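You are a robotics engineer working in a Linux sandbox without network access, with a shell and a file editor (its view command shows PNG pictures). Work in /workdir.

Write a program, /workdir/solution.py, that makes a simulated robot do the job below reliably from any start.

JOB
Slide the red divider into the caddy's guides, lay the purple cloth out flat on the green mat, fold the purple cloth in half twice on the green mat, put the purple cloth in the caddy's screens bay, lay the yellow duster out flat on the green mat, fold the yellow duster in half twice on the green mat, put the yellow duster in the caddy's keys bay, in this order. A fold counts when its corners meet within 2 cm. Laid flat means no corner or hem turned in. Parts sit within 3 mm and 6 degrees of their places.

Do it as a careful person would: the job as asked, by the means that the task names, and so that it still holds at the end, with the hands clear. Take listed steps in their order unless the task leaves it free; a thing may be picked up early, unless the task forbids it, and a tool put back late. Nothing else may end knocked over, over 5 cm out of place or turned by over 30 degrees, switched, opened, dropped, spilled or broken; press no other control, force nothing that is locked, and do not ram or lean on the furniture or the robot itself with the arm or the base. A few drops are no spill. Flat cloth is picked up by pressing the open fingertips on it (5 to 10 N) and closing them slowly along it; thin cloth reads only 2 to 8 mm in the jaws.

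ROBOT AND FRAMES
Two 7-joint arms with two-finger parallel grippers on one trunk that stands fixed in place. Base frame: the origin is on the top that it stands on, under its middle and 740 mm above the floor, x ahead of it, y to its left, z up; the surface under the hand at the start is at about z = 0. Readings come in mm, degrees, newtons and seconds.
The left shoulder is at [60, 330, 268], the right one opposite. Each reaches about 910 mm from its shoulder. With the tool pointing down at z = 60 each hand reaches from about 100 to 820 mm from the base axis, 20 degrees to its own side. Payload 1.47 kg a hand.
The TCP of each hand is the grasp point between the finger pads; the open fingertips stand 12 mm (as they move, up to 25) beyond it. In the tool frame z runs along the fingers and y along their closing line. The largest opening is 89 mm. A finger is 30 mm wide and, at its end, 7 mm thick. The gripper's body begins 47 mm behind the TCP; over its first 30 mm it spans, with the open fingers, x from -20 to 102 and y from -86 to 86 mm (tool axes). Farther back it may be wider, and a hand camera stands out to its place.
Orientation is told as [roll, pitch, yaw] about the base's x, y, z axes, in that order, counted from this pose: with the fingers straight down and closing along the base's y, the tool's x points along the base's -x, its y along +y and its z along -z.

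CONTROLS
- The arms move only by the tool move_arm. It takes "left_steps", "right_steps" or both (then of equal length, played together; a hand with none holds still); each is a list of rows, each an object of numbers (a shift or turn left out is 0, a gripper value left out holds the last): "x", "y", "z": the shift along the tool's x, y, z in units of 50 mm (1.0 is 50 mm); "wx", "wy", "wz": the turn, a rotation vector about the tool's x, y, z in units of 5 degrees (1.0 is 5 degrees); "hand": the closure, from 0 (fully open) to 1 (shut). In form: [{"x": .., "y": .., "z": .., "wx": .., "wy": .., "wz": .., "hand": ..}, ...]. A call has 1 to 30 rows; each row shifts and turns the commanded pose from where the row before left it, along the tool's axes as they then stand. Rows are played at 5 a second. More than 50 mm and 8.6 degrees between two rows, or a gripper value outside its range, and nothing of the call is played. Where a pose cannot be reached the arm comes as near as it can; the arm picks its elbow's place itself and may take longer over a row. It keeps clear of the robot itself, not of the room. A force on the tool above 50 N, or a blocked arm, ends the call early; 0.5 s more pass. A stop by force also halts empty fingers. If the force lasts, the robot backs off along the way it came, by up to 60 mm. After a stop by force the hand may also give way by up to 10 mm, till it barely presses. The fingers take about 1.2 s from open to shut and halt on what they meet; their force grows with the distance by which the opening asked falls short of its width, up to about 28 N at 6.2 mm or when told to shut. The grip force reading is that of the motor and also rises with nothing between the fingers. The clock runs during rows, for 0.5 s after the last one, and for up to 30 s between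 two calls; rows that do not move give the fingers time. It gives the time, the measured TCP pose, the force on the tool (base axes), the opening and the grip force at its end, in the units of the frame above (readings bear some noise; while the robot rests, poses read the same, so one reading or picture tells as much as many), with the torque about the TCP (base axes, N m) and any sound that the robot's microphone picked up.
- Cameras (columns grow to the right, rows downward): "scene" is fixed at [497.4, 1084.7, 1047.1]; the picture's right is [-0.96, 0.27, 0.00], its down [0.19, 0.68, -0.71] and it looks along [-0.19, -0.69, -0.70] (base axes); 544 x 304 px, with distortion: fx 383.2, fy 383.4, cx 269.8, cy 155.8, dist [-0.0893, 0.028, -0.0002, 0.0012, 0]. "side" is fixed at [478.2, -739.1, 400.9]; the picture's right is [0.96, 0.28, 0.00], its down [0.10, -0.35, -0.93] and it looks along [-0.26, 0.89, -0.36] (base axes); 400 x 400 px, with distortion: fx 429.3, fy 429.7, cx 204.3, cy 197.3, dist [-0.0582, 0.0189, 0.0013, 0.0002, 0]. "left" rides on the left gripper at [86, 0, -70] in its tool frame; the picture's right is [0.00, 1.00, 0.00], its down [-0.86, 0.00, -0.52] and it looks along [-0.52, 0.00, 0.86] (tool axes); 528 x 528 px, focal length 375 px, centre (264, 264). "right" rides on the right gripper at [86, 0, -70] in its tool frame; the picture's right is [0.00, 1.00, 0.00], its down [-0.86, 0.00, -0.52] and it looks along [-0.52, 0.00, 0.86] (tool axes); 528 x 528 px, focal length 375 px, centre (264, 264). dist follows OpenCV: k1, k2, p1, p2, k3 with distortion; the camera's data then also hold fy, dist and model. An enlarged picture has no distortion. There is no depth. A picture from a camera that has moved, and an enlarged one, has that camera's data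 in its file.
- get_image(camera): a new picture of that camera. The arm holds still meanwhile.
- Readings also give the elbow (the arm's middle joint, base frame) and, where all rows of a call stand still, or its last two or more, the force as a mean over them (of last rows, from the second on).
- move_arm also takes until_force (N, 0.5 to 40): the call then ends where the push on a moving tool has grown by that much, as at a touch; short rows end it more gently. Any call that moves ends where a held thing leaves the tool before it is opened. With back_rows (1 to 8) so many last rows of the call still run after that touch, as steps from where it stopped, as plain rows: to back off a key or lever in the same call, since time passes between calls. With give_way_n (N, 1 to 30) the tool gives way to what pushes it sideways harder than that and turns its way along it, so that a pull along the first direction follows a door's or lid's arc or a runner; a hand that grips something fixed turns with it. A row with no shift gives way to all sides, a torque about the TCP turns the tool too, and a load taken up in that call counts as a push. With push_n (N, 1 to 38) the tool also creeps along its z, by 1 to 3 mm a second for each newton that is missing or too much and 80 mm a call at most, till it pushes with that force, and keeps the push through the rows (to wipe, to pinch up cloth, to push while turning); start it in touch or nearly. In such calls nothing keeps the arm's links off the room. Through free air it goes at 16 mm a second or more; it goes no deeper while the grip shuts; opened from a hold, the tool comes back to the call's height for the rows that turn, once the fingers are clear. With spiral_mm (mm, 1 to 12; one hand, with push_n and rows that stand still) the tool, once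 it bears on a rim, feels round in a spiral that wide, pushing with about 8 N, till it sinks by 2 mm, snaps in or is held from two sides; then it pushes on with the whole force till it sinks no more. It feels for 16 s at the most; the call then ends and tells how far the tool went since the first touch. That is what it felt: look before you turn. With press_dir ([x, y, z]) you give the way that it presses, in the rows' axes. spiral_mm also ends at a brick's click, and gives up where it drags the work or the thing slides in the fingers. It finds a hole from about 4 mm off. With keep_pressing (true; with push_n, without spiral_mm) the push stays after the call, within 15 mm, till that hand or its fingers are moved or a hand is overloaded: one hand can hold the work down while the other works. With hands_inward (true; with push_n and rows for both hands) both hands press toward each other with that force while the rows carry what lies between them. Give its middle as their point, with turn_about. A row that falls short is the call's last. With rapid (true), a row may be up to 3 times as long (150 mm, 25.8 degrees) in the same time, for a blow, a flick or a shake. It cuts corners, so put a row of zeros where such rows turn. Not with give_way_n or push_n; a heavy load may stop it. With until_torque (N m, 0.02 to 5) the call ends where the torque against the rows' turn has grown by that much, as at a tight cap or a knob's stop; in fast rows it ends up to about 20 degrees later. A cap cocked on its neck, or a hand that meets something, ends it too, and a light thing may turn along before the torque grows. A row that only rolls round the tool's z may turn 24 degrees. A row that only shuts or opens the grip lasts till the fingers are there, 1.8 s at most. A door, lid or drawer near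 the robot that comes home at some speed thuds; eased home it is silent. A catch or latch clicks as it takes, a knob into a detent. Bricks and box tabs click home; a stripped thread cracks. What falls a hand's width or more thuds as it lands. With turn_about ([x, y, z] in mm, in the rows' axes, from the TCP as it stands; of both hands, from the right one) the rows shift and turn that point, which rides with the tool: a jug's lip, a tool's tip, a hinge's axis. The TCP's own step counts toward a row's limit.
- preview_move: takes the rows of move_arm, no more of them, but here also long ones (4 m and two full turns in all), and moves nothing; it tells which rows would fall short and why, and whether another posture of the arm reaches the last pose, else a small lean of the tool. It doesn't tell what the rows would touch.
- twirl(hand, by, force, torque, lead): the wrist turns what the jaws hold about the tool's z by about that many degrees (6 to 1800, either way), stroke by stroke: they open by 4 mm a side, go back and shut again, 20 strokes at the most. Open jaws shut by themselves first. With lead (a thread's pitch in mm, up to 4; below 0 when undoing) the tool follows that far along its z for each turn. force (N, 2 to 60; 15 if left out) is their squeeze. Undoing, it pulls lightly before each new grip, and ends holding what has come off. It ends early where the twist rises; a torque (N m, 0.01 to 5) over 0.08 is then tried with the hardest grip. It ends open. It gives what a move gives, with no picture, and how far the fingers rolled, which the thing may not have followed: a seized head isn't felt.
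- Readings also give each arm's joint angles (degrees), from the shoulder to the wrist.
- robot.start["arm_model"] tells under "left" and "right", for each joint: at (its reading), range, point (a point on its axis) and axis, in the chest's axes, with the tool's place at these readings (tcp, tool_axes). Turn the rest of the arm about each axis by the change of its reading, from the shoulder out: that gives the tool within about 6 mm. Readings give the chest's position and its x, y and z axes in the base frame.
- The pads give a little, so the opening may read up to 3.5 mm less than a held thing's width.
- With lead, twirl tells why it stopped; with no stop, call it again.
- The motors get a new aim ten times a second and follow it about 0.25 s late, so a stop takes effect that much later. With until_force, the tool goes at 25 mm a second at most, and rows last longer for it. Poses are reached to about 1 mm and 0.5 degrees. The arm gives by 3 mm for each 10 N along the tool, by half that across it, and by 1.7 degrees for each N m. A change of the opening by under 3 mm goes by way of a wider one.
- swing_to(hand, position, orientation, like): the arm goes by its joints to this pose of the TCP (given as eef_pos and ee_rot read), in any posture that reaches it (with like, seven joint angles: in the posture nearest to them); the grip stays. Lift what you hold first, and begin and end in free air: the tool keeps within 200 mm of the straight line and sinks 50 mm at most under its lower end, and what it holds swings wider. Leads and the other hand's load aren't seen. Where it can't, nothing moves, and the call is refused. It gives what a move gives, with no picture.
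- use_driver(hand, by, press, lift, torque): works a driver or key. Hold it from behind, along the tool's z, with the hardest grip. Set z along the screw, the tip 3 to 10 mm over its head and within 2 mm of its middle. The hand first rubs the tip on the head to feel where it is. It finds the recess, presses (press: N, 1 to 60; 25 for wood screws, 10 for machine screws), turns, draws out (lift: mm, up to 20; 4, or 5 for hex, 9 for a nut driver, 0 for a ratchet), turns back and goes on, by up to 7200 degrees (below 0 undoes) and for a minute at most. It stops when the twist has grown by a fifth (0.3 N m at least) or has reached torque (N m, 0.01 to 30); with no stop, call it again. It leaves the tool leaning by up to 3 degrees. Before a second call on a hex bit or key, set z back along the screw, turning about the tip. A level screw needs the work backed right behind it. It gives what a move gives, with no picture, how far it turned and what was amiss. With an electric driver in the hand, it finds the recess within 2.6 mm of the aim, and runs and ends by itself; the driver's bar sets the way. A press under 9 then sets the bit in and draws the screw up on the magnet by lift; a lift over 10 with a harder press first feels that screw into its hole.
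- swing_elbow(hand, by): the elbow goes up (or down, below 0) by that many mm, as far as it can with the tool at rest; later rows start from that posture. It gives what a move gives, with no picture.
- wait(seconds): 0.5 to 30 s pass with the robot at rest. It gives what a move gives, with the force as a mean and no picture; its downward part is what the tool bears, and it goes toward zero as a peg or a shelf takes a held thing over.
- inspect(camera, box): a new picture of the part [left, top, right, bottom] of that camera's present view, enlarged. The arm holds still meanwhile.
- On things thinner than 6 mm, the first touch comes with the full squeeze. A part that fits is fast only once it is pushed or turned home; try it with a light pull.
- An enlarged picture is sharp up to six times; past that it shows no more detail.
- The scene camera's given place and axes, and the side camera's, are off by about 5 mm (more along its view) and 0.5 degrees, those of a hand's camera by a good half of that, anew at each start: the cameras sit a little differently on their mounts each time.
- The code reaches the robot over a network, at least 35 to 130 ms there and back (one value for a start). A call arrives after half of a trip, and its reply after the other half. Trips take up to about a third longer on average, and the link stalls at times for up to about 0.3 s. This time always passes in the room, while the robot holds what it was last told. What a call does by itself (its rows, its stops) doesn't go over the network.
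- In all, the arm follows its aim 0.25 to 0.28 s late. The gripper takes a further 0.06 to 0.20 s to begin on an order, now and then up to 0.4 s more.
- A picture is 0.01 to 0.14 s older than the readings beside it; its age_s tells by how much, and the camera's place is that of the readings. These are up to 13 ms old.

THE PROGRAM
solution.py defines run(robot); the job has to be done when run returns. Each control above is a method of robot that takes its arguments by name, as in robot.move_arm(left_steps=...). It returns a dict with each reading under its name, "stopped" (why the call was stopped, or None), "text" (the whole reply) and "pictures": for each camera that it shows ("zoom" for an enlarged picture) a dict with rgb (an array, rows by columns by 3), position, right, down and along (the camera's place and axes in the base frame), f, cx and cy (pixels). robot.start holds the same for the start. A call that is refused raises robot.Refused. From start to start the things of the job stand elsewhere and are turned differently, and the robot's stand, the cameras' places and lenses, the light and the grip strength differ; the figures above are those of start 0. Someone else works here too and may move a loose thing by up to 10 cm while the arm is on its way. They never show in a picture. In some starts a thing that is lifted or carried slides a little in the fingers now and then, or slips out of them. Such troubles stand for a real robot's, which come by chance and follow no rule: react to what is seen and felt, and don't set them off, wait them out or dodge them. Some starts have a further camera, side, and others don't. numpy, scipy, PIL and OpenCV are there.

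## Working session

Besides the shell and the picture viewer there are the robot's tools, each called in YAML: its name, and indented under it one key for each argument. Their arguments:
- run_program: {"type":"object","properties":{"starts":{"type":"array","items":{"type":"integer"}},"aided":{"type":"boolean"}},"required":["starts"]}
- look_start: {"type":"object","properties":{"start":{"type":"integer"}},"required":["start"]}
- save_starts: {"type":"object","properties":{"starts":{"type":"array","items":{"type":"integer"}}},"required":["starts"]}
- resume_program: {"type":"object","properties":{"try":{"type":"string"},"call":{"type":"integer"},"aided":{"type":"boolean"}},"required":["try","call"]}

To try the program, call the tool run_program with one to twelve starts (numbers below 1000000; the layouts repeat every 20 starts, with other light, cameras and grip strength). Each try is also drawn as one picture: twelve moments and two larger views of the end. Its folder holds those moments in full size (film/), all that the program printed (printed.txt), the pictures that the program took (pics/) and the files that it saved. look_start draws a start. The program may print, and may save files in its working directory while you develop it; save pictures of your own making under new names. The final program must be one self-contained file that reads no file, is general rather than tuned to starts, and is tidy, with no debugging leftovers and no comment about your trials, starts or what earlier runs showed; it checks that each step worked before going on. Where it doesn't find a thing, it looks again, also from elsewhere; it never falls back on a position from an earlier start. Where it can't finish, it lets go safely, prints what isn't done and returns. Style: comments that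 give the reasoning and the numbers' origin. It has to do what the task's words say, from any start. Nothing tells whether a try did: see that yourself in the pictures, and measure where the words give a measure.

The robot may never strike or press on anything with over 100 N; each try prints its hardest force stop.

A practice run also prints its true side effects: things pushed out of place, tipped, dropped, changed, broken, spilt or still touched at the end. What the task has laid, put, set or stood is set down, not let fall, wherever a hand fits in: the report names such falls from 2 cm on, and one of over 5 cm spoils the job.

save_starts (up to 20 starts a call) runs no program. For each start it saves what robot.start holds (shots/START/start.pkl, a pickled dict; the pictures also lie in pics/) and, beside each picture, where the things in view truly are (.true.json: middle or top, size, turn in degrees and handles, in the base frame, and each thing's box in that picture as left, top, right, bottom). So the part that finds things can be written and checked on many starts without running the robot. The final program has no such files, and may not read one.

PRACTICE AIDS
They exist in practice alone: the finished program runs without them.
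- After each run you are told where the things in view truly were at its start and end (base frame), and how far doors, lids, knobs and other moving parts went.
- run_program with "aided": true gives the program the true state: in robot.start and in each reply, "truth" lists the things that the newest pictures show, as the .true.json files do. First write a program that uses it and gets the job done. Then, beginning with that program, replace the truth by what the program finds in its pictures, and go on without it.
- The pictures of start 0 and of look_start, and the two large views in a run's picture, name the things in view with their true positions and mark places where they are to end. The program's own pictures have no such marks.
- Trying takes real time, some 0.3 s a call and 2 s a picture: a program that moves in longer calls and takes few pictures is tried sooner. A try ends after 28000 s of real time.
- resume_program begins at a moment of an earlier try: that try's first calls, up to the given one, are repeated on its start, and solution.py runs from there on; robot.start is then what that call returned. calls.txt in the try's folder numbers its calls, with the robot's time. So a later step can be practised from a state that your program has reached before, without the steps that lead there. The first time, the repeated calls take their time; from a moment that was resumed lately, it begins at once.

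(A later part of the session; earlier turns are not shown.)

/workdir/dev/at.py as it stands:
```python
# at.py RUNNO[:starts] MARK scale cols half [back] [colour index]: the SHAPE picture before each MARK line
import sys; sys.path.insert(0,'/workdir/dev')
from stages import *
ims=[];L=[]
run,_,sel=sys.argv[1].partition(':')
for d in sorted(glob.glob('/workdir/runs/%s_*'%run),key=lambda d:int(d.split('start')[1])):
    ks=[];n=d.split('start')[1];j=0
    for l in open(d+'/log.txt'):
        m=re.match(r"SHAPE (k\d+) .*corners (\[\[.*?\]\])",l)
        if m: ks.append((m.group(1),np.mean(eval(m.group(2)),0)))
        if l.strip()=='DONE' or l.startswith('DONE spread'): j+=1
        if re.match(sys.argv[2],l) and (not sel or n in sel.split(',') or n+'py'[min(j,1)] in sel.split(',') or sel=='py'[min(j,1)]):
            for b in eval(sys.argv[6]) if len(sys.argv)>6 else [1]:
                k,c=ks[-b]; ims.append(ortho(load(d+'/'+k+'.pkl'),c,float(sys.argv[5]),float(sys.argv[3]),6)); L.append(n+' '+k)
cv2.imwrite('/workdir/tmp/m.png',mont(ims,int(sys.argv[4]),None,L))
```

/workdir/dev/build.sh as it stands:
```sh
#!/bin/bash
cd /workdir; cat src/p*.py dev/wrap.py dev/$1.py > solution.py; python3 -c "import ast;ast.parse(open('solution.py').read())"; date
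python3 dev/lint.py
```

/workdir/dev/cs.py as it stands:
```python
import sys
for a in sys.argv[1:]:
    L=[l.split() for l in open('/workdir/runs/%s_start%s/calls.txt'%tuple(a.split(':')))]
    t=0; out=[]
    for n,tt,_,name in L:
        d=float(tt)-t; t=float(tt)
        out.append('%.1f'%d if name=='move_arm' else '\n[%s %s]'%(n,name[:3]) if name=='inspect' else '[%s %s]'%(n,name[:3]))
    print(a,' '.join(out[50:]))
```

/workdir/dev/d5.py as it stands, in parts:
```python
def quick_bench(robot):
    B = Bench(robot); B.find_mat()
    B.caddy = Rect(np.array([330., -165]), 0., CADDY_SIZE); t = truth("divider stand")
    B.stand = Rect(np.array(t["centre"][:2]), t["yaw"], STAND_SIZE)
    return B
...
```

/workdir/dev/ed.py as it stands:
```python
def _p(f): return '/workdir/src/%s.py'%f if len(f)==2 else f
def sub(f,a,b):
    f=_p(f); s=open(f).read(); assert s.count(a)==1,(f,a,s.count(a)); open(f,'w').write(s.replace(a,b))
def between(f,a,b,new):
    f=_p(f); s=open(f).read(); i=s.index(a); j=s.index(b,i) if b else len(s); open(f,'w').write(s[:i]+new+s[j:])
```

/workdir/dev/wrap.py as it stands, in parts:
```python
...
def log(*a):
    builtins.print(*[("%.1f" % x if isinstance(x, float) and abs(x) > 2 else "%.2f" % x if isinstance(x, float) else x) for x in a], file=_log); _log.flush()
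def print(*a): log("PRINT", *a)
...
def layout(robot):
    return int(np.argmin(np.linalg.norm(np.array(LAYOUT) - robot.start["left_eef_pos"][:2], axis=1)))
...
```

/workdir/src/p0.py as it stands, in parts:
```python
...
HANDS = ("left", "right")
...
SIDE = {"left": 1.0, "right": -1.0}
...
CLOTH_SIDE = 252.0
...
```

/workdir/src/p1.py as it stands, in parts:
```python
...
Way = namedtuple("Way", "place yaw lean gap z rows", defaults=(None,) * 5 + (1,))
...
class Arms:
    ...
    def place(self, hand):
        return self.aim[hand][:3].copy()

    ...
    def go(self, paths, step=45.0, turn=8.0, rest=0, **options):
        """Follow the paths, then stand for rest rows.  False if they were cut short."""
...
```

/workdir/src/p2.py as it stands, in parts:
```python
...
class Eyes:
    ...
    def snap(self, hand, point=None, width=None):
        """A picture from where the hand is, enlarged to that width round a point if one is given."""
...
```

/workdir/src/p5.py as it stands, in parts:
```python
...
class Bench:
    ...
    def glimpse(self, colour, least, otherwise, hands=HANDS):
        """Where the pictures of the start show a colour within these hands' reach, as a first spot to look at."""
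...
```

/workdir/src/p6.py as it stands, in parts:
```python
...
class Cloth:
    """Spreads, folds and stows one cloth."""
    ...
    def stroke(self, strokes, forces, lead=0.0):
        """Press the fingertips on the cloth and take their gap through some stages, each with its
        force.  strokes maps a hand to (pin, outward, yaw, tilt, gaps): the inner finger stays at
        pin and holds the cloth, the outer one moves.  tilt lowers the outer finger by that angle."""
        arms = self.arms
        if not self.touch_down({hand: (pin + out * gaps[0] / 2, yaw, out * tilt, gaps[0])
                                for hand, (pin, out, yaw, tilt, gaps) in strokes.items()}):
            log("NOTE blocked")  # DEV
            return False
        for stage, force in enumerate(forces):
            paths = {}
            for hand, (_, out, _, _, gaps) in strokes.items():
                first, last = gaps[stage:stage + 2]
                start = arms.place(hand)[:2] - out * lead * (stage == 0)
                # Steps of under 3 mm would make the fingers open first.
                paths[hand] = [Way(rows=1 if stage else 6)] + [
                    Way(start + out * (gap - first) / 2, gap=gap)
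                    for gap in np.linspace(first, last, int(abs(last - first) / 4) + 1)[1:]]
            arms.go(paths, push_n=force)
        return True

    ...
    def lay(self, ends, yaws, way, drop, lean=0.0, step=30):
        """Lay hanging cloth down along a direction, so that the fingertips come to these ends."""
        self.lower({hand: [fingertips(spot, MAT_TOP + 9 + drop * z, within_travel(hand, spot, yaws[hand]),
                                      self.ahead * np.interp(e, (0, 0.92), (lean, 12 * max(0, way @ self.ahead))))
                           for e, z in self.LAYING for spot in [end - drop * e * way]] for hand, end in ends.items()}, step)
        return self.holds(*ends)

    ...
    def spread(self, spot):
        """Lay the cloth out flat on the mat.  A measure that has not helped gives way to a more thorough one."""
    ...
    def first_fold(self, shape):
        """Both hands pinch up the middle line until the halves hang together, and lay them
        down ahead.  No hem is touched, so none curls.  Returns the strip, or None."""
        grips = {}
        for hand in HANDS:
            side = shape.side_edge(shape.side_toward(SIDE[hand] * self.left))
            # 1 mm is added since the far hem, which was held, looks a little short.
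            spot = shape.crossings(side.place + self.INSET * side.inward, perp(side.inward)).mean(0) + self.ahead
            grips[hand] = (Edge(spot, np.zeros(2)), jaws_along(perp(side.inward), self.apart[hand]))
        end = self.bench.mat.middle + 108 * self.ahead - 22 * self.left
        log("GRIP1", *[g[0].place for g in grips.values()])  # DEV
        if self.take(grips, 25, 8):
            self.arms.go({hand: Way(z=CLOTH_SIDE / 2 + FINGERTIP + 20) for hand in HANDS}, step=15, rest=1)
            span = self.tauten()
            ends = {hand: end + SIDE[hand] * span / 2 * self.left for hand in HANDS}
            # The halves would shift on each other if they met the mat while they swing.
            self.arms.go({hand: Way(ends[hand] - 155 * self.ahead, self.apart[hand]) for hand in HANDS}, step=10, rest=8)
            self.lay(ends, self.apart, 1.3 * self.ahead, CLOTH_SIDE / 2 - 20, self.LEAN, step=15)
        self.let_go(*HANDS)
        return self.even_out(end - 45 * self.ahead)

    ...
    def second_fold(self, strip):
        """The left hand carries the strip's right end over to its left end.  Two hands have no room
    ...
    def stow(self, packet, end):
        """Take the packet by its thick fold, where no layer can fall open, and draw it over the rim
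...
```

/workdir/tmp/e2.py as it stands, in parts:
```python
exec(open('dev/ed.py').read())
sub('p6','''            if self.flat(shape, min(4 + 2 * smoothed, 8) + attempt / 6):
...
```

View /workdir/tmp/m.png

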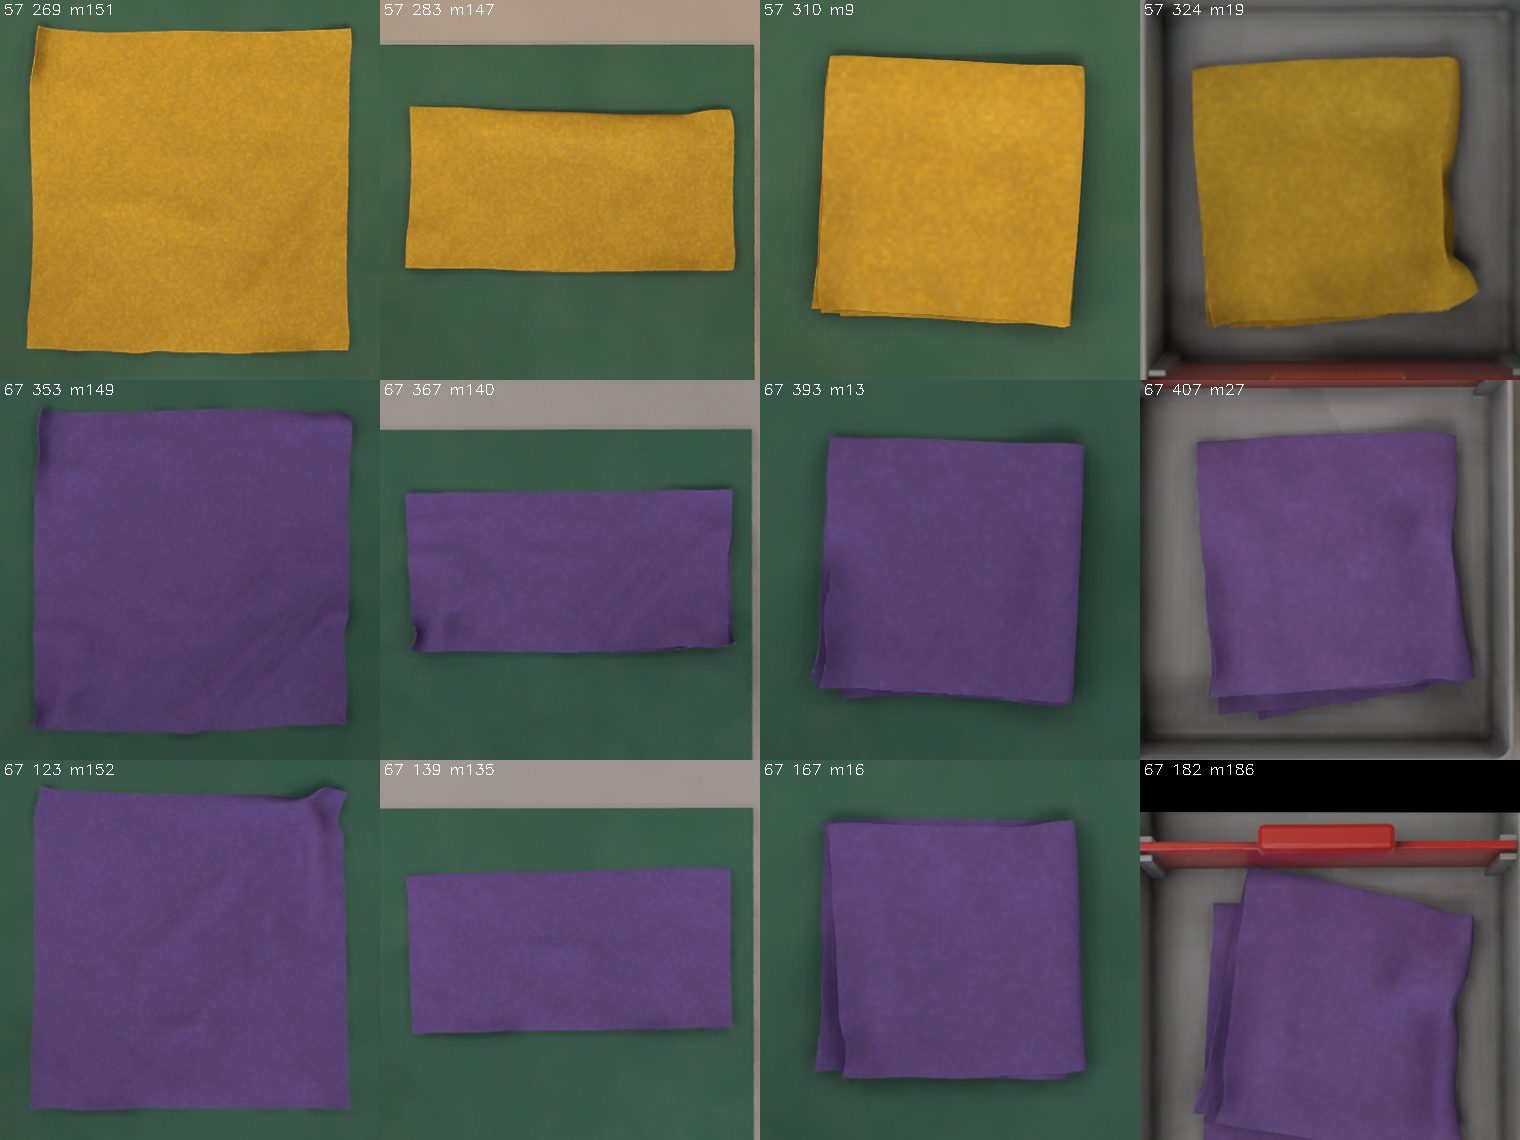

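```bash
cd /workdir && cat > dev/fl.py <<'EOF'
import re,glob,sys
import numpy as np
for run in sys.argv[1:]:
  for d in sorted(glob.glob('/workdir/runs/%s_*'%run),key=lambda d:int(d.split('start')[1])):
    out=None;j=0
    for l in open(d+'/log.txt'):
        if 'TRUTH' in l and '[[' in l: c=np.array(eval(re.search(r"\[\[.*\]\]",l).group(0)))
        if l.startswith('DONE spread'): j+=1
        if l.startswith('FLAT'):
            if out: print(out)
            FL=np.argmax(c[:,0]+c[:,1]);FR=np.argmax(c[:,0]-c[:,1]);NL=np.argmax(-c[:,0]+c[:,1]);NR=np.argmax(-c[:,0]-c[:,1])
            out='%s.%-3s%s zFL%2d zFR%2d'%(run,d.split('start')[1],'py'[min(j,1)],c[FL,2],c[FR,2]); f1=0
        if out and l.startswith('FOLD1') and not f1:
            f1=1; out+=' |F1 L%+3d,%+3d z%2d R%+3d,%+3d z%2d'%(*(c[FL]-c[NL])[:2],c[NL,2],*(c[FR]-c[NR])[:2],c[NR,2])
        if out and re.match('FOLD2|STOWED',l):
            out+=' |%s b%+3d z2=%2d 3rd%+3d top%+3d z%2d'%(l[0]+l[4],(c[FL]-c[NL])[1],c[NL,2],(c[NR]-c[NL])[1],(c[FR]-c[NL])[1],c[FR,2])
    if out: print(out)
EOF
python3 dev/fl.py 071 073 074 075 | cut -c1-150
```

```text
071.32 p zFL 3 zFR13 |F1 L -5, +3 z15 R -2,-10 z10 |F2 b -3 z2= 4 3rd +9 top -1 z13 |SE b -3 z2=13 3rd +1 top-12 z20
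071.32 y zFL13 zFR 8 |F1 L +0, -4 z18 R -1, -5 z12 |F2 b -6 z2= 5 3rd +3 top -4 z15 |SE b -8 z2= 8 3rd -1 top -8 z19
071.33 p zFL 7 zFR 3 |F1 L -1, -1 z 3 R +4, -4 z15 |F2 b -6 z2= 3 3rd -1 top-10 z10 |SE b+12 z2= 5 3rd +3 top +3 z12
071.33 y zFL13 zFR 3 |F1 L +1, -8 z12 R +1, -3 z13 |F2 b -8 z2= 5 3rd +1 top -8 z17 |F2 b-20 z2= 3 3rd +2 top -2 z13 |SE b-24 z2= 7 3rd -3 top-30 z17
071.34 p zFL 9 zFR 3 |F1 L -1, +0 z 3 R -1, -2 z13 |F2 b -3 z2= 3 3rd +3 top -4 z13 |F2 b-10 z2= 3 3rd +4 top -4 z12 |SE b -3 z2= 5 3rd -2 top-15 z13
071.34 y zFL14 zFR 9 |F1 L -1, -3 z20 R -1, -3 z 5 |F2 b -6 z2= 5 3rd+10 top +4 z15 |SE b -1 z2= 7 3rd +2 top -3 z21
071.35 p zFL 8 zFR 3 |F1 L +1, +1 z 3 R -5, +0 z 8 |F2 b -4 z2= 3 3rd +1 top -1 z12 |F2 b-10 z2= 3 3rd +6 top +5 z11 |SE b -3 z2= 6 3rd +0 top +0 z17
071.35 y zFL15 zFR 6 |F1 L-25,-26 z13 R +2,-13 z 8 |F2 b +4 z2= 6 3rd+18 top +2 z14 |F2 b -7 z2= 4 3rd+18 top +8 z11 |SE b -2 z2= 8 3rd+19 top -6 z16
071.36 p zFL21 zFR 3 |F1 L +0, -5 z 3 R +2, -6 z14 |F2 b -6 z2= 3 3rd +4 top +1 z14 |SE b -6 z2= 6 3rd +1 top -3 z19
071.36 y zFL14 zFR20 |F1 L +1, -4 z13 R +0, -2 z 7 |F2 b -4 z2= 3 3rd -5 top +2 z17 |SE b -6 z2= 7 3rd-13 top -5 z25
071.37 p zFL11 zFR 3 |F1 L -4, -3 z 3 R +1, +0 z16 |F2 b -6 z2= 3 3rd +7 top -4 z14 |SE b-20 z2= 5 3rd +1 top -6 z11
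071.37 y zFL14 zFR 3 |F1 L -1,-12 z18 R +3, -5 z14 |F2 b -3 z2= 3 3rd +7 top -2 z12 |SE b -3 z2= 7 3rd +1 top -8 z18
071.38 p zFL11 zFR 3 |F1 L -6, -2 z 3 R -1, -3 z 8 |F2 b -4 z2= 3 3rd +0 top -3 z14 |SE b -4 z2= 5 3rd -1 top -4 z17
071.38 y zFL14 zFR 9 |F1 L +1, -5 z17 R +0, +0 z 9 |F2 b-13 z2= 7 3rd -2 top-12 z14 |F2 b-17 z2= 6 3rd +1 top -6 z15 |SE b -3 z2=12 3rd -2 top -8 z21
071.39 p zFL 6 zFR 3 |F1 L +2, -2 z 3 R +3, -2 z17 |F2 b -5 z2= 3 3rd +7 top -4 z 9 |SE b-34 z2= 5 3rd +3 top -3 z 8
071.39 y zFL15 zFR 3 |F1 L +0, -6 z16 R +0, -4 z11 |F2 b-10 z2= 3 3rd +8 top +4 z13 |SE b -5 z2= 8 3rd -1 top-10 z18
071.40 p zFL 9 zFR12 |F1 L +0, -4 z 3 R +4, -4 z 7 |F2 b -7 z2= 3 3rd -1 top -6 z14 |SE b -4 z2= 6 3rd +1 top -3 z19
071.40 y zFL15 zFR12 |F1 L +2, -2 z20 R -2, +0 z10 |F2 b -7 z2= 6 3rd +3 top -1 z15 |SE b -3 z2= 8 3rd +2 top -1 z20
071.41 p zFL16 zFR 3 |F1 L +0, -1 z 3 R +1, -3 z12 |F2 b -3 z2= 3 3rd -1 top -6 z12 |F2 b-15 z2= 3 3rd +0 top +1 z10 |F2 b-25 z2= 3 3rd -1 top -4 z10 
071.41 p zFL 3 zFR 3 |F1 L +1, +4 z 4 R +4, +3 z17 |F2 b +2 z2= 3 3rd+16 top +4 z 9 |SE b -1 z2= 5 3rd +3 top -7 z13
071.41 y zFL15 zFR 3 |F1 L -2, -2 z20 R -2, -2 z10 |F2 b -4 z2= 7 3rd +0 top -4 z13 |SE b -5 z2=10 3rd -1 top -5 z19
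071.42 p zFL 7 zFR 3 |F1 L +2, -3 z 3 R +1, -4 z14 |F2 b-12 z2= 3 3rd -4 top-12 z 9 |F2 b-20 z2= 3 3rd -1 top -4 z 9 |F2 b-27 z2= 3 3rd -1 top -3 z 8 
071.42 y zFL14 zFR 3 |F1 L -3, -2 z25 R +1, -1 z13 |F2 b -8 z2= 6 3rd +6 top -4 z15 |F2 b-15 z2= 4 3rd +8 top +1 z 9 |SE b -4 z2=12 3rd -2 top-17 z17
071.43 p zFL 9 zFR 3 |F1 L +0, -5 z 3 R -2, -5 z 8 |F2 b -6 z2= 3 3rd +8 top -7 z 6 |F2 b-13 z2= 3 3rd +8 top -3 z 6 |F2 b-19 z2= 3 3rd+10 top +2 z 6 
071.43 y zFL14 zFR 7 |F1 L -1, -1 z19 R +1, -1 z11
071.43 y zFL16 zFR15 |F1 L-13, +9 z16 R -2, +3 z14 |F2 b +4 z2= 8 3rd+22 top +8 z22 |SE b +0 z2=16 3rd+28 top+13 z24
073.44 p zFL15 zFR 3 |F1 L -1, -4 z 3 R +0, -3 z14 |F2 b -4 z2= 3 3rd +6 top +2 z14 |F2 b-20 z2= 3 3rd+14 top+13 z10 |F2 b-26 z2= 3 3rd+14 top+13 z10 
073.44 y zFL 3 zFR11 |F1 L+10,-14 z 3 R -3, +0 z 4 |F2 b-16 z2= 3 3rd +1 top -1 z13 |SE b-16 z2= 5 3rd -1 top -5 z17
073.44 y zFL 3 zFR 3 |F1 L -6, +7 z15 R +9, +6 z14 |F2 b -2 z2= 4 3rd +1 top -9 z10 |F2 b-12 z2= 3 3rd +3 top -7 z 8 |F2 b-14 z2= 3 3rd +7 top -4 z 8 
073.45 p zFL 3 zFR 9 |F1 L -1, +7 z17 R -1, -4 z 4 |F2 b -2 z2= 3 3rd +9 top -5 z16
073.45 p zFL 8 zFR 3 |F1 L -1, +2 z10 R -1,-11 z18
073.45 p zFL20 zFR 3 |F1 L -3, -5 z 3 R -8,-16 z10 |F2 b -7 z2= 3 3rd -8 top +1 z11 |SE b +2 z2= 6 3rd -7 top +3 z16
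073.45 y zFL14 zFR 9 |F1 L -4, -1 z21 R -5, -4 z13 |F2 b -9 z2= 7 3rd +6 top -6 z16 |SE b -4 z2=11 3rd +2 top -7 z22
073.46 p zFL 8 zFR 3 |F1 L -1, -4 z 3 R -1, -4 z 9 |F2 b -5 z2= 3 3rd +1 top -1 z13 |SE b -2 z2= 5 3rd +2 top +1 z15
073.46 y zFL13 zFR12 |F1 L -1, -7 z17 R -6, +0 z18 |F2 b -7 z2=10 3rd +6 top +6 z10 |SE b -2 z2= 7 3rd+12 top +8 z20
073.47 p zFL12 zFR 3 |F1 L +0, -4 z 3 R +0, -3 z13 |F2 b -3 z2= 3 3rd +8 top +1 z 6 |SE b -2 z2= 5 3rd +6 top -7 z 9
073.47 p zFL 4 zFR 3 |F1 L +2, +1 z 6 R -6, +2 z12 |F2 b -1 z2= 3 3rd+24 top+19 z12
073.47 p zFL 7 zFR 3 |F1 L +2, +6 z 7 R +0, +2 z 3 |F2 b +3 z2= 4 3rd +3 top +2 z15 |SE b +7 z2= 8 3rd -2 top +2 z22
073.47 y zFL13 zFR13 |F1 L +0, -7 z 5 R -1, +0 z 8 |F2 b -7 z2= 3 3rd +8 top -2 z15 |SE b -9 z2= 5 3rd -5 top-15 z21
073.48 p zFL 8 zFR 3 |F1 L +0, -2 z 3 R +1, -2 z19 |F2 b -2 z2= 4 3rd +0 top -4 z10 |SE b +1 z2= 5 3rd +2 top -7 z10
073.48 y zFL15 zFR 7 |F1 L +0, -6 z14 R -2, -6 z15 |F2 b -5 z2= 5 3rd -1 top -6 z15 |SE b -5 z2= 6 3rd +3 top -7 z21
073.49 p zFL 8 zFR 3 |F1 L +1, +1 z 3 R +2, -5 z16 |F2 b -3 z2= 3 3rd +0 top -6 z12 |F2 b-10 z2= 3 3rd +2 top +0 z12 |F2 b-17 z2= 3 3rd +5 top +3 z10 
073.49 y zFL14 zFR 3 |F1 L +0, -7 z16 R +2, -5 z13 |F2 b -8 z2= 4 3rd +2 top +0 z14 |SE b -7 z2= 6 3rd +0 top -5 z19
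073.50 p zFL 9 zFR 3 |F1 L +1, -4 z 3 R +1, -2 z 8 |F2 b -5 z2= 3 3rd +1 top -1 z12 |SE b -4 z2= 6 3rd -2 top -7 z13
073.50 y zFL14 zFR 3 |F1 L -3,-11 z16 R +3, -8 z14 |F2 b-15 z2= 5 3rd +0 top -8 z13 |SE b -1 z2= 9 3rd +2 top -1 z19
073.51 p zFL11 zFR 3 |F1 L +0, -5 z 3 R +4, -7 z18 |F2 b -6 z2= 4 3rd -4 top -4 z10 |SE b -4 z2= 5 3rd -1 top-10 z 8
073.51 p zFL14 zFR 9 |F1 L -2, +3 z 5 R -2, -2 z11 |F2 b -2 z2= 3 3rd +1 top -6 z19 |SE b -7 z2= 5 3rd -1 top -1 z21
073.51 p zFL 3 zFR18 |F1 L +1, +1 z12 R -2, +3 z 3 |F2 b +1 z2= 3 3rd+16 top +0 z24 |F2 b -9 z2= 3 3rd+15 top+11 z24 |SE b-12 z2= 5 3rd +8 top -5 z25
073.51 y zFL14 zFR 7 |F1 L -3, -4 z22 R -2, -5 z 6 |F2 b -8 z2= 4 3rd +6 top -3 z15 |F2 b-22 z2= 3 3rd +7 top +3 z13 |F2 b-27 z2= 3 3rd+10 top +5 z11 
073.51 y zFL 9 zFR11 |F1 L -5, -5 z19 R -3,-11 z 8 |F2 b -4 z2=12 3rd -4 top -8 z16 |SE b +0 z2=15 3rd -4 top-15 z24
073.52 p zFL 3 zFR 3 |F1 L -1, -2 z 3 R -5, -4 z 8 |F2 b -2 z2= 3 3rd +2 top +1 z13 |SE b -1 z2= 6 3rd -3 top -6 z19
073.52 y zFL14 zFR 3 |F1 L +2,-12 z27 R +4, -2 z14 |F2 b-34 z2= 5 3rd -2 top -4 z11 |F2 b-38 z2= 3 3rd+12 top+13 z 3 |SE b-25 z2= 8 3rd+14 top+10 z14
073.52 y zFL 3 zFR 5 |F1 L +2, -2 z12 R -2, -5 z13 |F2 b -4 z2= 6 3rd +5 top +0 z17 |F2 b-13 z2= 8 3rd +3 top +9 z23 |F2 b-18 z2= 3 3rd +6 top+12 z23 
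073.53 p zFL 8 zFR 7 |F1 L +0, -6 z 3 R +1, -4 z11 |F2 b -6 z2= 3 3rd +4 top +3 z11 |SE b -3 z2= 6 3rd -1 top -7 z13
073.53 y zFL13 zFR12 |F1 L -3, -9 z22 R +0, -1 z11 |F2 b-12 z2= 9 3rd -1 top-10 z21 |SE b -4 z2=12 3rd -2 top-17 z24
073.54 p zFL11 zFR 3 |F1 L +1, -3 z 3 R -1, -4 z10 |F2 b -3 z2= 3 3rd -2 top -7 z12 |SE b +3 z2= 5 3rd +0 top -3 z17
073.54 y zFL14 zFR 7 |F1 L -1, -6 z14 R -1, +1 z12 |F2 b -8 z2= 5 3rd -2 top -6 z13 |SE b +3 z2=12 3rd -2 top-10 z23
073.55 p zFL11 zFR 3 |F1 L -1, -6 z 3 R -1, -3 z10 |F2 b -7 z2= 3 3rd -2 top -7 z 8 |SE b -6 z2= 5 3rd +0 top +0 z11
073.55 y zFL 3 zFR 3 |F1 L -1, -4 z 5 R -4, -3 z 4 |F2 b -2 z2= 3 3rd +6 top +3 z12 |SE b -1 z2= 6 3rd -3 top-13 z16
073.55 y zFL 8 zFR17 |F1 L -4,+12 z15 R -5, +6 z 4 |F2 b +5 z2= 7 3rd +6 top-14 z19
073.55 y zFL12 zFR 6 |F1 L -5,+11 z18 R -5, -5 z28 |F2 b+13 z2=14 3rd+26 top -9 z 9
073.55 y zFL21 zFR10 |F1 L -9, -1 z 7 R -2, +6 z 7 |F2 b -1 z2= 3 3rd+12 top -3 z19 |SE b -6 z2= 5 3rd +4 top-13 z20
074.0  p zFL13 zFR10 |F1 L +0, -5 z14 R +0, +0 z10 |F2 b -8 z2= 7 3rd -2 top-11 z15 |F2 b -8 z2= 6 3rd -2 top -9 z15 |F2 b-22 z2= 3 3rd +5 top +2 z 9 
074.1  p zFL14 zFR 8 |F1 L -2, -8 z19 R -6,-11 z12 |F2 b-13 z2= 6 3rd -2 top-13 z17 |F2 b-14 z2= 5 3rd -3 top-13 z16 |F2 b-26 z2= 3 3rd +0 top -3 z13 
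074.2  p zFL14 zFR 3 |F1 L -1, -4 z11 R +2, +0 z12 |F2 b -8 z2= 4 3rd +0 top -9 z14 |F2 b -8 z2= 4 3rd +1 top -9 z14 |F2 b-25 z2= 3 3rd +3 top +0 z12 
074.3  p zFL14 zFR10 |F1 L +0, +0 z19 R -3, -1 z12 |F2 b -7 z2= 7 3rd -1 top-10 z14 |F2 b -7 z2= 6 3rd -1 top -8 z13 |F2 b-14 z2= 3 3rd+10 top +7 z 7 
074.4  p zFL14 zFR 7 |F1 L -1, -6 z16 R -2, -1 z13 |F2 b -7 z2= 8 3rd -1 top -7 z13 |F2 b -8 z2= 7 3rd -2 top -7 z14 |SE b -5 z2=10 3rd +1 top -7 z21 
074.5  p zFL14 zFR11 |F1 L -1, -3 z18 R -2, -2 z 7 |F2 b -2 z2= 6 3rd+11 top -4 z18 |F2 b -3 z2= 6 3rd+11 top -5 z17 |F2 b-20 z2= 4 3rd+17 top +6 z13 
074.6  p zFL14 zFR 3 |F1 L -1, -7 z17 R -1, -3 z12 |F2 b-11 z2= 6 3rd +0 top -3 z15 |F2 b-11 z2= 5 3rd +0 top -3 z15 |SE b -6 z2= 8 3rd -1 top -9 z22 
074.7  p zFL14 zFR 8 |F1 L -4, -6 z21 R +0, -2 z 5 |F2 b -7 z2= 6 3rd -3 top -7 z15 |F2 b -7 z2= 5 3rd -2 top -5 z15 |F2 b-13 z2= 3 3rd +7 top +5 z12 
074.8  p zFL 6 zFR 3 |F1 L +2, -2 z 3 R+14, -1 z18 |F2 b -2 z2= 4 3rd+10 top -1 z11 |F2 b -2 z2= 4 3rd+10 top +0 z11 |F2 b-11 z2= 3 3rd+16 top+15 z 8 
074.9  p zFL 3 zFR 3 |F1 L+26,+10 z 3 R+21, +4 z 3 |F2 b -8 z2= 3 3rd +1 top -3 z12 |F2 b -9 z2= 3 3rd +3 top -2 z12 |F2 b-20 z2= 3 3rd +9 top +4 z 9 
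074.10 p zFL 6 zFR 3 |F1 L -3, +3 z 4 R -5, +1 z20 |F2 b +1 z2= 4 3rd +2 top -2 z13 |F2 b +1 z2= 4 3rd +2 top -2 z14 |F2 b-10 z2= 3 3rd +8 top +6 z10 
074.11 p zFL 6 zFR 3 |F1 L +1, -1 z 3 R +0, -1 z13 |F2 b -2 z2= 4 3rd -1 top -3 z11 |F2 b -2 z2= 3 3rd +1 top +0 z12 |F2 b -9 z2= 3 3rd+16 top+16 z 9 
075.20 p zFL12 zFR 3 |F1 L +0, -6 z 3 R +1, -4 z11 |F2 b-12 z2= 3 3rd +1 top+13 z 3 |SE b-31 z2= 5 3rd+21 top+18 z12 |SE b-31 z2= 5 3rd+22 top+18 z13 
075.21 p zFL15 zFR 6 |F1 L +0, -9 z13 R -2, -3 z 7 |F2 b -6 z2= 3 3rd -1 top -8 z17 |SE b -1 z2= 6 3rd -1 top-14 z20 |SE b -1 z2= 6 3rd -1 top-13 z20 
075.22 p zFL12 zFR 3 |F1 L +2, -2 z 3 R +0, -2 z15 |F2 b -3 z2= 3 3rd -1 top -5 z12 |SE b -3 z2= 5 3rd -1 top -3 z13 |SE b -3 z2= 5 3rd -1 top -3 z14 
075.23 p zFL13 zFR11 |F1 L +0, -4 z20 R -1, -2 z10 |F2 b -6 z2= 7 3rd +0 top -9 z17 |SE b -5 z2= 8 3rd +4 top -7 z22 |SE b -5 z2= 8 3rd +4 top -4 z21 
075.24 p zFL15 zFR11 |F1 L -1, -2 z16 R -1, +0 z10 |F2 b -3 z2= 7 3rd +4 top -9 z 9 |F2 b -9 z2= 4 3rd +7 top -5 z 9 |SE b -1 z2=14 3rd -3 top-15 z11 
075.25 p zFL13 zFR10 |F1 L +1,-15 z11 R +9,-11 z 5 |F2 b-14 z2= 3 3rd +0 top +1 z 7 |SE b -4 z2=16 3rd-41 top-69 z14 |SE b -4 z2=15 3rd-42 top-69 z16 
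075.26 p zFL12 zFR 3 |F1 L -1, -4 z 3 R +3, -6 z16 |F2 b -4 z2= 3 3rd +4 top -1 z12 |SE b -4 z2= 6 3rd +0 top-10 z13 |SE b -4 z2= 6 3rd +0 top -9 z13 
075.27 p zFL 7 zFR 3 |F1 L +0, -3 z 3 R +2, -7 z13 |F2 b -4 z2= 3 3rd +3 top -3 z13 |SE b -4 z2= 6 3rd +0 top -9 z15 |SE b -4 z2= 6 3rd +0 top-10 z16 
075.28 p zFL 3 zFR11 |F1 L +0, -4 z 6 R -1, -1 z 9 |F2 b -8 z2= 3 3rd +3 top -9 z13 |SE b-11 z2= 6 3rd +0 top -3 z17 |SE b-11 z2= 6 3rd +0 top -3 z17 
075.29 p zFL18 zFR 9 |F1 L -2, -4 z 3 R -1, -5 z 5 |F2 b -9 z2= 3 3rd +7 top +5 z12 |SE b -2 z2= 5 3rd +6 top +4 z17 |SE b -2 z2= 5 3rd +6 top +4 z18 
075.30 p zFL13 zFR 3 |F1 L -1, -9 z13 R +3, -3 z14 |F2 b-10 z2= 6 3rd -3 top -6 z13 |SE b -7 z2= 8 3rd -1 top-13 z13 |SE b -8 z2= 8 3rd -1 top-13 z13 
075.31 p zFL14 zFR18 |F1 L +0, -3 z21 R -1, +2 z14 |F2 b -5 z2= 7 3rd +0 top -6 z18 |SE b -1 z2= 9 3rd -1 top -6 z20 |SE b -2 z2= 8 3rd -2 top -6 z20 
```

```bash
cd /workdir && python3 - <<'EOF'
import re,glob
import numpy as np
for run in ('071','073'):
  for d in sorted(glob.glob('/workdir/runs/%s_*'%run),key=lambda d:int(d.split('start')[1])):
    o=''
    for l in open(d+'/log.txt'):
        if 'TRUTH' in l and '[[' in l: c=np.array(eval(re.search(r"\[\[.*\]\]",l).group(0)))
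        if l.startswith('DRAG'):
            v=[float(x) for x in re.findall(r"-?\d+\.\d*",l)]
            rel=(np.degrees(np.arctan2(v[3],v[2]))-v[4]+180)%360-180
            o+=' D(c%d w%+d)'%(np.argmin(np.linalg.norm(c[:,:2]-v[:2],axis=1)),np.sign(rel))
        if l.startswith('SPAN'): o+=' s'+l.split()[1][:3]
        if l.startswith('PLAN'): o+=' SIDE'
        if l.startswith('FLAT'):
            FL=np.argmax(c[:,0]+c[:,1]);FR=np.argmax(c[:,0]-c[:,1])
            print(run,d.split('start')[1],o[-70:],'=> FL c%d z%d FR c%d z%d'%(FL,c[FL,2],FR,c[FR,2])); o=''
EOF
```

```text
071 32  D(c3 w-1) s314 s214 s228 SIDE s213 => FL c3 z3 FR c0 z13
071 32  s211 D(c1 w-1) s323 s208 s223 => FL c1 z13 FR c2 z8
071 33  D(c3 w-1) s335 s214 s229 => FL c3 z7 FR c2 z3
071 33  s207 D(c1 w-1) s331 s203 s217 => FL c1 z13 FR c2 z3
071 34  D(c3 w-1) s335 s215 s229 => FL c3 z9 FR c2 z3
071 34  s208 D(c1 w-1) s324 s203 s218 => FL c1 z14 FR c2 z9
071 35  D(c3 w-1) s335 s214 s228 => FL c3 z8 FR c2 z3
071 35  s210 D(c1 w-1) s325 s200 s217 => FL c1 z15 FR c2 z6
071 36  D(c3 w-1) s335 s225 s231 => FL c3 z21 FR c2 z3
071 36  s208 D(c1 w-1) s318 s202 s213 => FL c1 z14 FR c2 z20
071 37  D(c3 w-1) s335 s219 s227 => FL c3 z11 FR c2 z3
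071 37  s210 D(c1 w-1) s325 s201 s215 => FL c1 z14 FR c2 z3
071 38  D(c3 w-1) s335 s218 s228 => FL c3 z11 FR c2 z3
071 38  s207 D(c1 w-1) s326 s199 s218 => FL c1 z14 FR c2 z9
071 39  D(c3 w-1) s335 s211 s227 => FL c3 z6 FR c2 z3
071 39  s207 D(c1 w-1) s323 s208 s217 => FL c1 z15 FR c2 z3
071 40  D(c3 w-1) s335 s211 s231 => FL c3 z9 FR c2 z12
071 40  s210 D(c1 w-1) s332 s203 s216 => FL c1 z15 FR c2 z12
071 41  D(c3 w-1) s335 s222 s223 => FL c3 z16 FR c2 z3
071 41  s207 D(c0 w-1) s335 s218 s202 => FL c0 z3 FR c1 z3
071 41  s215 D(c1 w-1) s330 s204 s218 => FL c1 z15 FR c2 z3
071 42  D(c3 w-1) s335 s215 s233 => FL c3 z7 FR c2 z3
071 42  s211 D(c1 w-1) s328 s212 s219 => FL c1 z14 FR c2 z3
071 43  D(c3 w-1) s332 s212 s231 => FL c3 z9 FR c2 z3
071 43  s209 D(c1 w-1) s332 s205 s216 => FL c1 z14 FR c2 z7
071 43  s212 D(c2 w-1) s331 s206 s210 SIDE s200 => FL c2 z16 FR c3 z15
073 44  D(c3 w-1) s335 s220 s230 => FL c3 z15 FR c2 z3
073 44  s208 D(c1 w-1) s320 s203 s216 SIDE s208 => FL c3 z3 FR c2 z11
073 44  s209 D(c0 w-1) s335 s214 s216 SIDE s208 => FL c2 z3 FR c1 z3
073 45  D(c3 w-1) s335 s218 s233 SIDE s208 => FL c3 z3 FR c0 z9
073 45  s200 SIDE s212 SIDE s202 D(c0 w-1) s325 s217 s213 SIDE s215 SIDE s205 => FL c3 z8 FR c2 z3
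073 45  s205 D(c2 w-1) s335 s214 s205 SIDE s205 SIDE s186 SIDE s204 => FL c1 z20 FR c0 z3
073 45  s210 D(c1 w-1) s320 s197 s216 => FL c1 z14 FR c2 z9
073 46  D(c3 w-1) s335 s224 s236 => FL c3 z8 FR c2 z3
073 46  s209 D(c1 w-1) s320 s200 s215 => FL c1 z13 FR c2 z12
073 47  D(c3 w-1) s330 s219 s229 => FL c3 z12 FR c2 z3
073 47  s205 D(c3 w-1) s335 s209 s203 SIDE s203 => FL c1 z4 FR c0 z3
073 47  s208 D(c2 w-1) s335 s222 s222 SIDE s209 => FL c0 z7 FR c3 z3
073 47  s204 D(c1 w-1) s335 s205 s217 => FL c1 z13 FR c2 z13
073 48  D(c3 w-1) s331 s214 s226 => FL c3 z8 FR c2 z3
073 48  s207 D(c1 w-1) s319 s202 s218 => FL c1 z15 FR c2 z7
073 49  D(c3 w-1) s335 s216 s230 => FL c3 z8 FR c2 z3
073 49  s210 D(c1 w-1) s333 s210 s218 => FL c1 z14 FR c2 z3
073 50  D(c3 w-1) s335 s216 s224 => FL c3 z9 FR c2 z3
073 50  s208 D(c1 w-1) s330 s204 s217 => FL c1 z14 FR c2 z3
073 51  D(c3 w-1) s335 s220 s231 => FL c3 z11 FR c2 z3
073 51  s210 D(c0 w-1) s335 s213 s212 => FL c0 z14 FR c1 z9
073 51  s214 D(c3 w-1) s237 s260 D(c0 w-1) s330 s197 s203 SIDE s211 => FL c0 z3 FR c3 z18
073 51  s208 D(c1 w-1) s327 s206 s226 => FL c1 z14 FR c2 z7
073 51  s198 D(c3 w-1) s284 s171 s168 SIDE s200 SIDE s207 SIDE s203 SIDE s213 => FL c1 z9 FR c2 z11
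073 52  D(c3 w-1) s206 s214 D(c3 w-1) s335 s229 s225 SIDE s220 => FL c1 z3 FR c0 z3
073 52  s210 D(c1 w-1) s335 s205 s216 => FL c1 z14 FR c2 z3
073 52  w-1) s230 s217 D(c1 w-1) s285 s246 s237 SIDE s196 SIDE s204 SIDE s210 => FL c3 z3 FR c0 z5
073 53  D(c3 w-1) s335 s220 s239 => FL c3 z8 FR c2 z7
073 53  s207 D(c1 w-1) s324 s207 s224 => FL c1 z13 FR c2 z12
073 54  D(c3 w-1) s328 s211 s228 => FL c3 z11 FR c2 z3
073 54  s208 D(c1 w-1) s325 s206 s214 => FL c1 z14 FR c2 z7
073 55  D(c3 w-1) s335 s221 s231 => FL c3 z11 FR c2 z3
073 55  s209 D(c1 w-1) s331 s204 s217 SIDE s206 => FL c3 z3 FR c2 z3
073 55  s208 D(c0 w+1) s259 s219 s245 D(c2 w-1) s335 s214 s215 SIDE s204 => FL c0 z8 FR c1 z17
073 55  D(c3 w-1) s248 s281 D(c0 w-1) s335 s225 s216 D(c2 w-1) s335 s219 s221 => FL c2 z12 FR c3 z6
073 55  w-1) s305 s220 s211 D(c2 w-1) s331 s198 s189 D(c0 w+1) s321 s218 s215 => FL c0 z21 FR c1 z10
```

```bash
cd /workdir && for s in 32 33 34 35; do grep -A7 "^DRAG" runs/071_start$s/log.txt | grep -E "DRAG|TAKE" | cut -c1-110 | paste - - ; done; grep -B2 -A6 "^DRAG" runs/071_start34/log.txt | cut -c1-200; python3 dev/at.py 071:33,34 "DRAG" 1.5 4 125
```

```text
DRAG Edge(place=array([202. , 588.5]), inward=array([ 0.7, -0.7])) 41.5	TAKE 26.0 {'left': 1.7}
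DRAG Edge(place=array([452.2, 391.9]), inward=array([0.7, 0.8])) -221.3	TAKE 26.0 {'left': 2.4}
DRAG Edge(place=array([203.2, 588.6]), inward=array([ 0.7, -0.8])) 41.3	TAKE 26.0 {'left': 1.4}
DRAG Edge(place=array([453. , 391.5]), inward=array([0.7, 0.8])) -220.9	TAKE 26.0 {'left': 2.7}
DRAG Edge(place=array([202.3, 587.5]), inward=array([ 0.7, -0.8])) 40.8	TAKE 26.0 {'left': 1.6}
DRAG Edge(place=array([452.7, 390.7]), inward=array([0.7, 0.8])) -221.0	TAKE 26.0 {'left': 1.8}
DRAG Edge(place=array([201.3, 589.3]), inward=array([ 0.7, -0.8])) 41.1	TAKE 26.0 {'left': 1.2}
DRAG Edge(place=array([451.9, 391.9]), inward=array([0.7, 0.8])) -221.0	TAKE 26.0 {'left': 2.0}
   TRUTH k058 [[263, 506, 1], [242, 410, 1], [242, 420, 2], [193, 580, 1]] open 0.21 top 54.0
SHAPE k058 cover 0.21 corners [[197, 606], [184, 416], [285, 409], [298, 599]] sides [190.2 101.8 190.2 101.8] missing [18.6 34.5 15.4 44.7] crooked [29.4 22.9 29.5 35.7]
DRAG Edge(place=array([202.3, 587.5]), inward=array([ 0.7, -0.8])) 40.8
  mv#59 22 t=106.9 T=96 l [206.9 582.4  43.9  41.   -1.5   1.2] e[-0.7  1.1  0.9] F[0.5 0.  0.6] o33.8   
  mv#60 3 t=108.1 T=100 l [207.8 582.6  32.7  41.   -1.5   1.1] e[0.2 1.3 0.7] F[ 0.1 -0.2 -0.3] o33.8   
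  mv#61 11 t=111.0 T=107 l [215.9 576.3  26.4  40.6  -1.5   1.3] e[ 1.4  2.9 -5.6] F[-0.8 -0.9 10.1] o12.8 {'push_n': 10}  
  mv#62 4 t=112.4 T=111 l [219.8 570.8  26.4  41.   -1.3   1.1] e[1.  2.3 0. ] F[-0.6  1.   5. ] o3.9 {'push_n': 6}  
  mv#63 3 t=114.2 T=115 l [220.3 568.   36.2  41.   -1.3   1.3] e[ 0.2  1.  -2.2] F[0.6 0.5 0.9] o1.6   
TAKE 26.0 {'left': 1.6}
--
   TRUTH k164 [[497, 484, 1], [463, 382, 1], [393, 466, 38], [493, 584, 1]] open 0.28 top 60.0
SHAPE k164 cover 0.27 corners [[390, 551], [428, 389], [514, 408], [490, 606]] sides [166.8  88.3 199.  113.5] missing [27.7 17.8 16.2  1.2] crooked [15.8 10.  15.7 20.8]
DRAG Edge(place=array([452.7, 390.7]), inward=array([0.7, 0.8])) -221.0
  mv#165 11 t=377.9 T=695 l [ 456.1  398.6   43.5 -221.2   -1.3   -1.5] e[-1.9  1.8  0.5] F[-0.8  0.2  0.4] o34.1   
  mv#166 3 t=379.1 T=697 l [ 458.5  396.2   31.9 -221.2   -1.4   -1.4] e[ 0.5 -0.6 -0.1] F[-0.7 -0.3  0.5] o34.1   
  mv#167 11 t=382.0 T=703 l [ 466.5  404.    25.6 -221.1   -1.6   -1.5] e[ 1.6 -0.8 -6.4] F[-1.7 -1.   8.5] o13.9 {'push_n': 10}  
  mv#168 4 t=383.9 T=709 l [ 471.2  409.2   25.8 -221.1   -1.4   -1.6] e[ 2.  -0.5  0.2] F[-1.4 -1.4  5.4] o1.8 {'push_n': 6}  
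  mv#169 3 t=385.1 T=712 l [ 470.6  410.2   34.  -221.1   -1.4   -1.6] e[ 0.1 -1.  -3.8] F[-0.2 -0.8  0. ] o1.8   
TAKE 26.0 {'left': 1.8}
```

View /workdir/tmp/m.png

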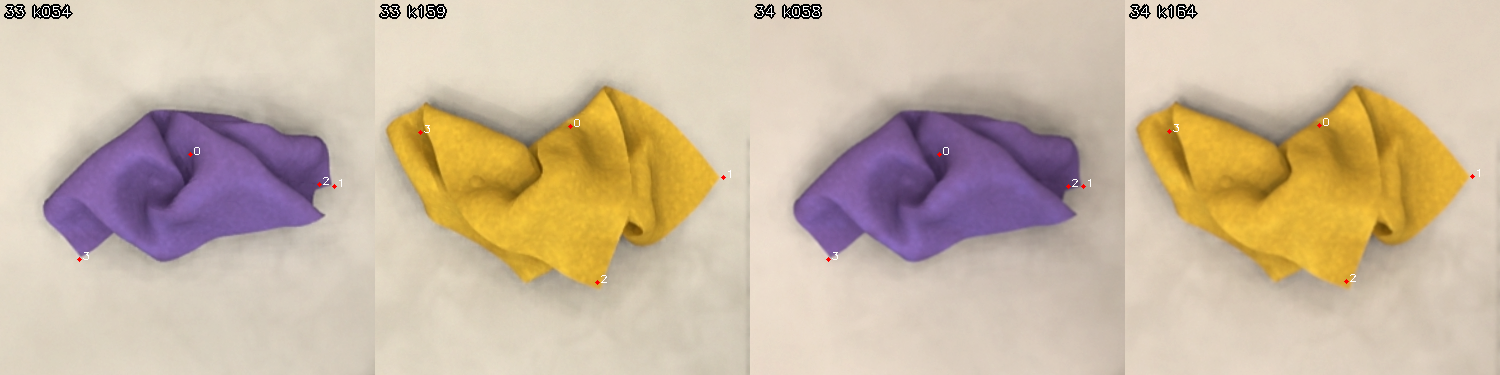

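```bash
cd /workdir && cat dev/q.py dev/b17.py; python3 dev/cs.py 076:59 076:66 076:65 076:62 | grep -E "^076|2\.[3-6] 3\.[1-4] \[[0-9]+ get\] [4-7]" | cut -c1-140
```

```text
def quick_bench(robot):
    B = Bench(robot); B.find_mat()
    B.caddy = Rect(np.array([330., -165]), 0., CADDY_SIZE); t = truth("divider stand")
    B.stand = Rect(np.array(t["centre"][:2]), t["yaw"], STAND_SIZE)
    return B
def nth():
    x = truth("divider stand")["centre"][0]
    return int(np.argmin(np.abs(np.array([303, 203, 270, 307, 227, 286, 260, 314, 296, 292]) - x)))
def tcloth(C): return truth(C.colour + (" cloth" if C.colour == "purple" else " duster"))
def dev_run(robot):
    n = layout(robot) % 12
    B = quick_bench(robot); B.track_caddy = lambda: B.eyes.snap("right")
    colour, end = ("yellow", 1) if n % 3 else ("purple", -1)
    lead = 27 if n < 8 else 8
    force = (4.5, 8)[n % 2]
    log("OPT", colour, lead, force)
    C = Cloth(B, colour, colour)
    C.FOLD_GRIPS = ((21, lead),) + C.FOLD_GRIPS[1:]
    packet = C.second_fold(C.first_fold(C.spread(B.glimpse(colour, 4000, C.home))))
    packet = C.stow(packet, end)
    for i in range(3):
        edges = [packet.side_edge(packet.side_toward(d), s) for d, s in ((C.left, 0.75), (-C.ahead, 0.25))]
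        short = [packet.ledge(e) for e in edges]
        log("NOTE short", *short)
        if i == 2: break
        spot = B.free_spot(packet, packet.middle + 40 * (C.left - C.ahead))
        shift = -edges[0].inward * (max(short[0], 6) + 5 + 4 * i) - edges[1].inward * short[1] * (short[1] > 9)
        C.slide({"right": (spot, shift, jaws_along(C.left, easy_yaw("right", spot)))}, force, 14)
        packet = C.find(packet.middle, 4); log("STOWED"); log("NOTE m%.0f" % packet.misfit())
    log("DONE")
076:59 3.1 2.6 
[390 ins] 2.6 5.5 1.2 2.6 1.5 1.2 2.4 3.4 [399 get] 5.6 1.8 5.6 
[644 ins] 2.7 5.4 1.2 2.2 1.2 1.2 2.4 3.2 [653 get] 5.4 2.1 5.6 
[756 ins] 2.7 3.2 1.2 2.6 1.2 1.2 2.5 3.2 [765 get] 5.5 2.0 2.2 
076:66 2.6 [52 get] 2.6 [54 get] 1.8 [56 get] 3.0 2.6 
[550 ins] 2.6 5.4 1.2 2.6 1.2 1.2 2.5 3.4 [559 get] 5.5 2.0 5.6 
[662 ins] 2.6 3.2 1.2 2.6 1.2 1.2 2.4 3.2 [671 get] 5.5 2.0 2.2 
076:65 3.1 2.6 
[133 ins] 2.6 5.4 1.2 2.6 1.4 1.2 2.4 3.1 [142 get] 5.5 1.8 5.6 
[244 ins] 2.6 3.2 1.2 2.5 1.2 1.2 2.4 3.2 [253 get] 5.5 2.1 2.2 
[652 ins] 2.6 3.3 1.2 2.8 1.9 1.2 2.4 3.2 [661 get] 5.4 2.0 2.2 
076:62 2.6 [52 get] 1.8 [54 get] 3.1 2.0 
[268 ins] 2.5 5.4 1.2 2.5 1.2 1.1 2.4 3.1 [277 get] 5.4 2.0 5.5 
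[380 ins] 2.6 3.1 1.2 2.5 1.2 1.1 2.4 3.1 [389 get] 5.4 2.0 2.1 
```

```bash
cd /workdir && cat > tmp/e3.py <<'EOF'
exec(open('dev/ed.py').read())
sub('p6','''            arms.go(paths, push_n=force)
''','''            arms.go(paths, step=9, push_n=force)
''')
sub('p6','''self.lay(ends, self.apart, 1.3 * self.ahead, CLOTH_SIDE / 2 - 20, self.LEAN, step=15)''','''self.lay(ends, self.apart, 1.3 * self.ahead - self.DRIFT * self.left, CLOTH_SIDE / 2 - 20, self.LEAN, step=15)
            self.after_lay()  # DEV''')
sub('p6','''    FOLD_GRIPS = (''','''    DRIFT = 0.0
    def after_lay(self): pass  # DEV
    FOLD_GRIPS = (''')
EOF
python3 tmp/e3.py; cat > dev/b18.py <<'EOF'
def dev_run(robot):
    n = layout(robot)
    B = quick_bench(robot); B.track_caddy = lambda: B.eyes.snap("right")
    C = Cloth(B, "yellow", "yellow")
    C.DRIFT = (0.22, 0.4, 0.22)[n % 3]
    if n % 3 == 2:
        C.after_lay = lambda: B.arms.go({h: Way(B.arms.place(h)[:2] + 22 * C.ahead - 18 * C.left) for h in HANDS}, step=6)
    log("OPT", n % 3)
    packet = C.second_fold(C.first_fold(C.spread(B.glimpse("yellow", 4000, C.home))))
    packet = C.stow(packet, 1)
    log("DONE")
EOF
cat dev/q.py dev/b18.py > dev/d5.py; dev/build.sh d5 | grep -v attr
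```

```text
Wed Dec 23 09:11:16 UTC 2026
unused ['nth', 'tcloth']
```

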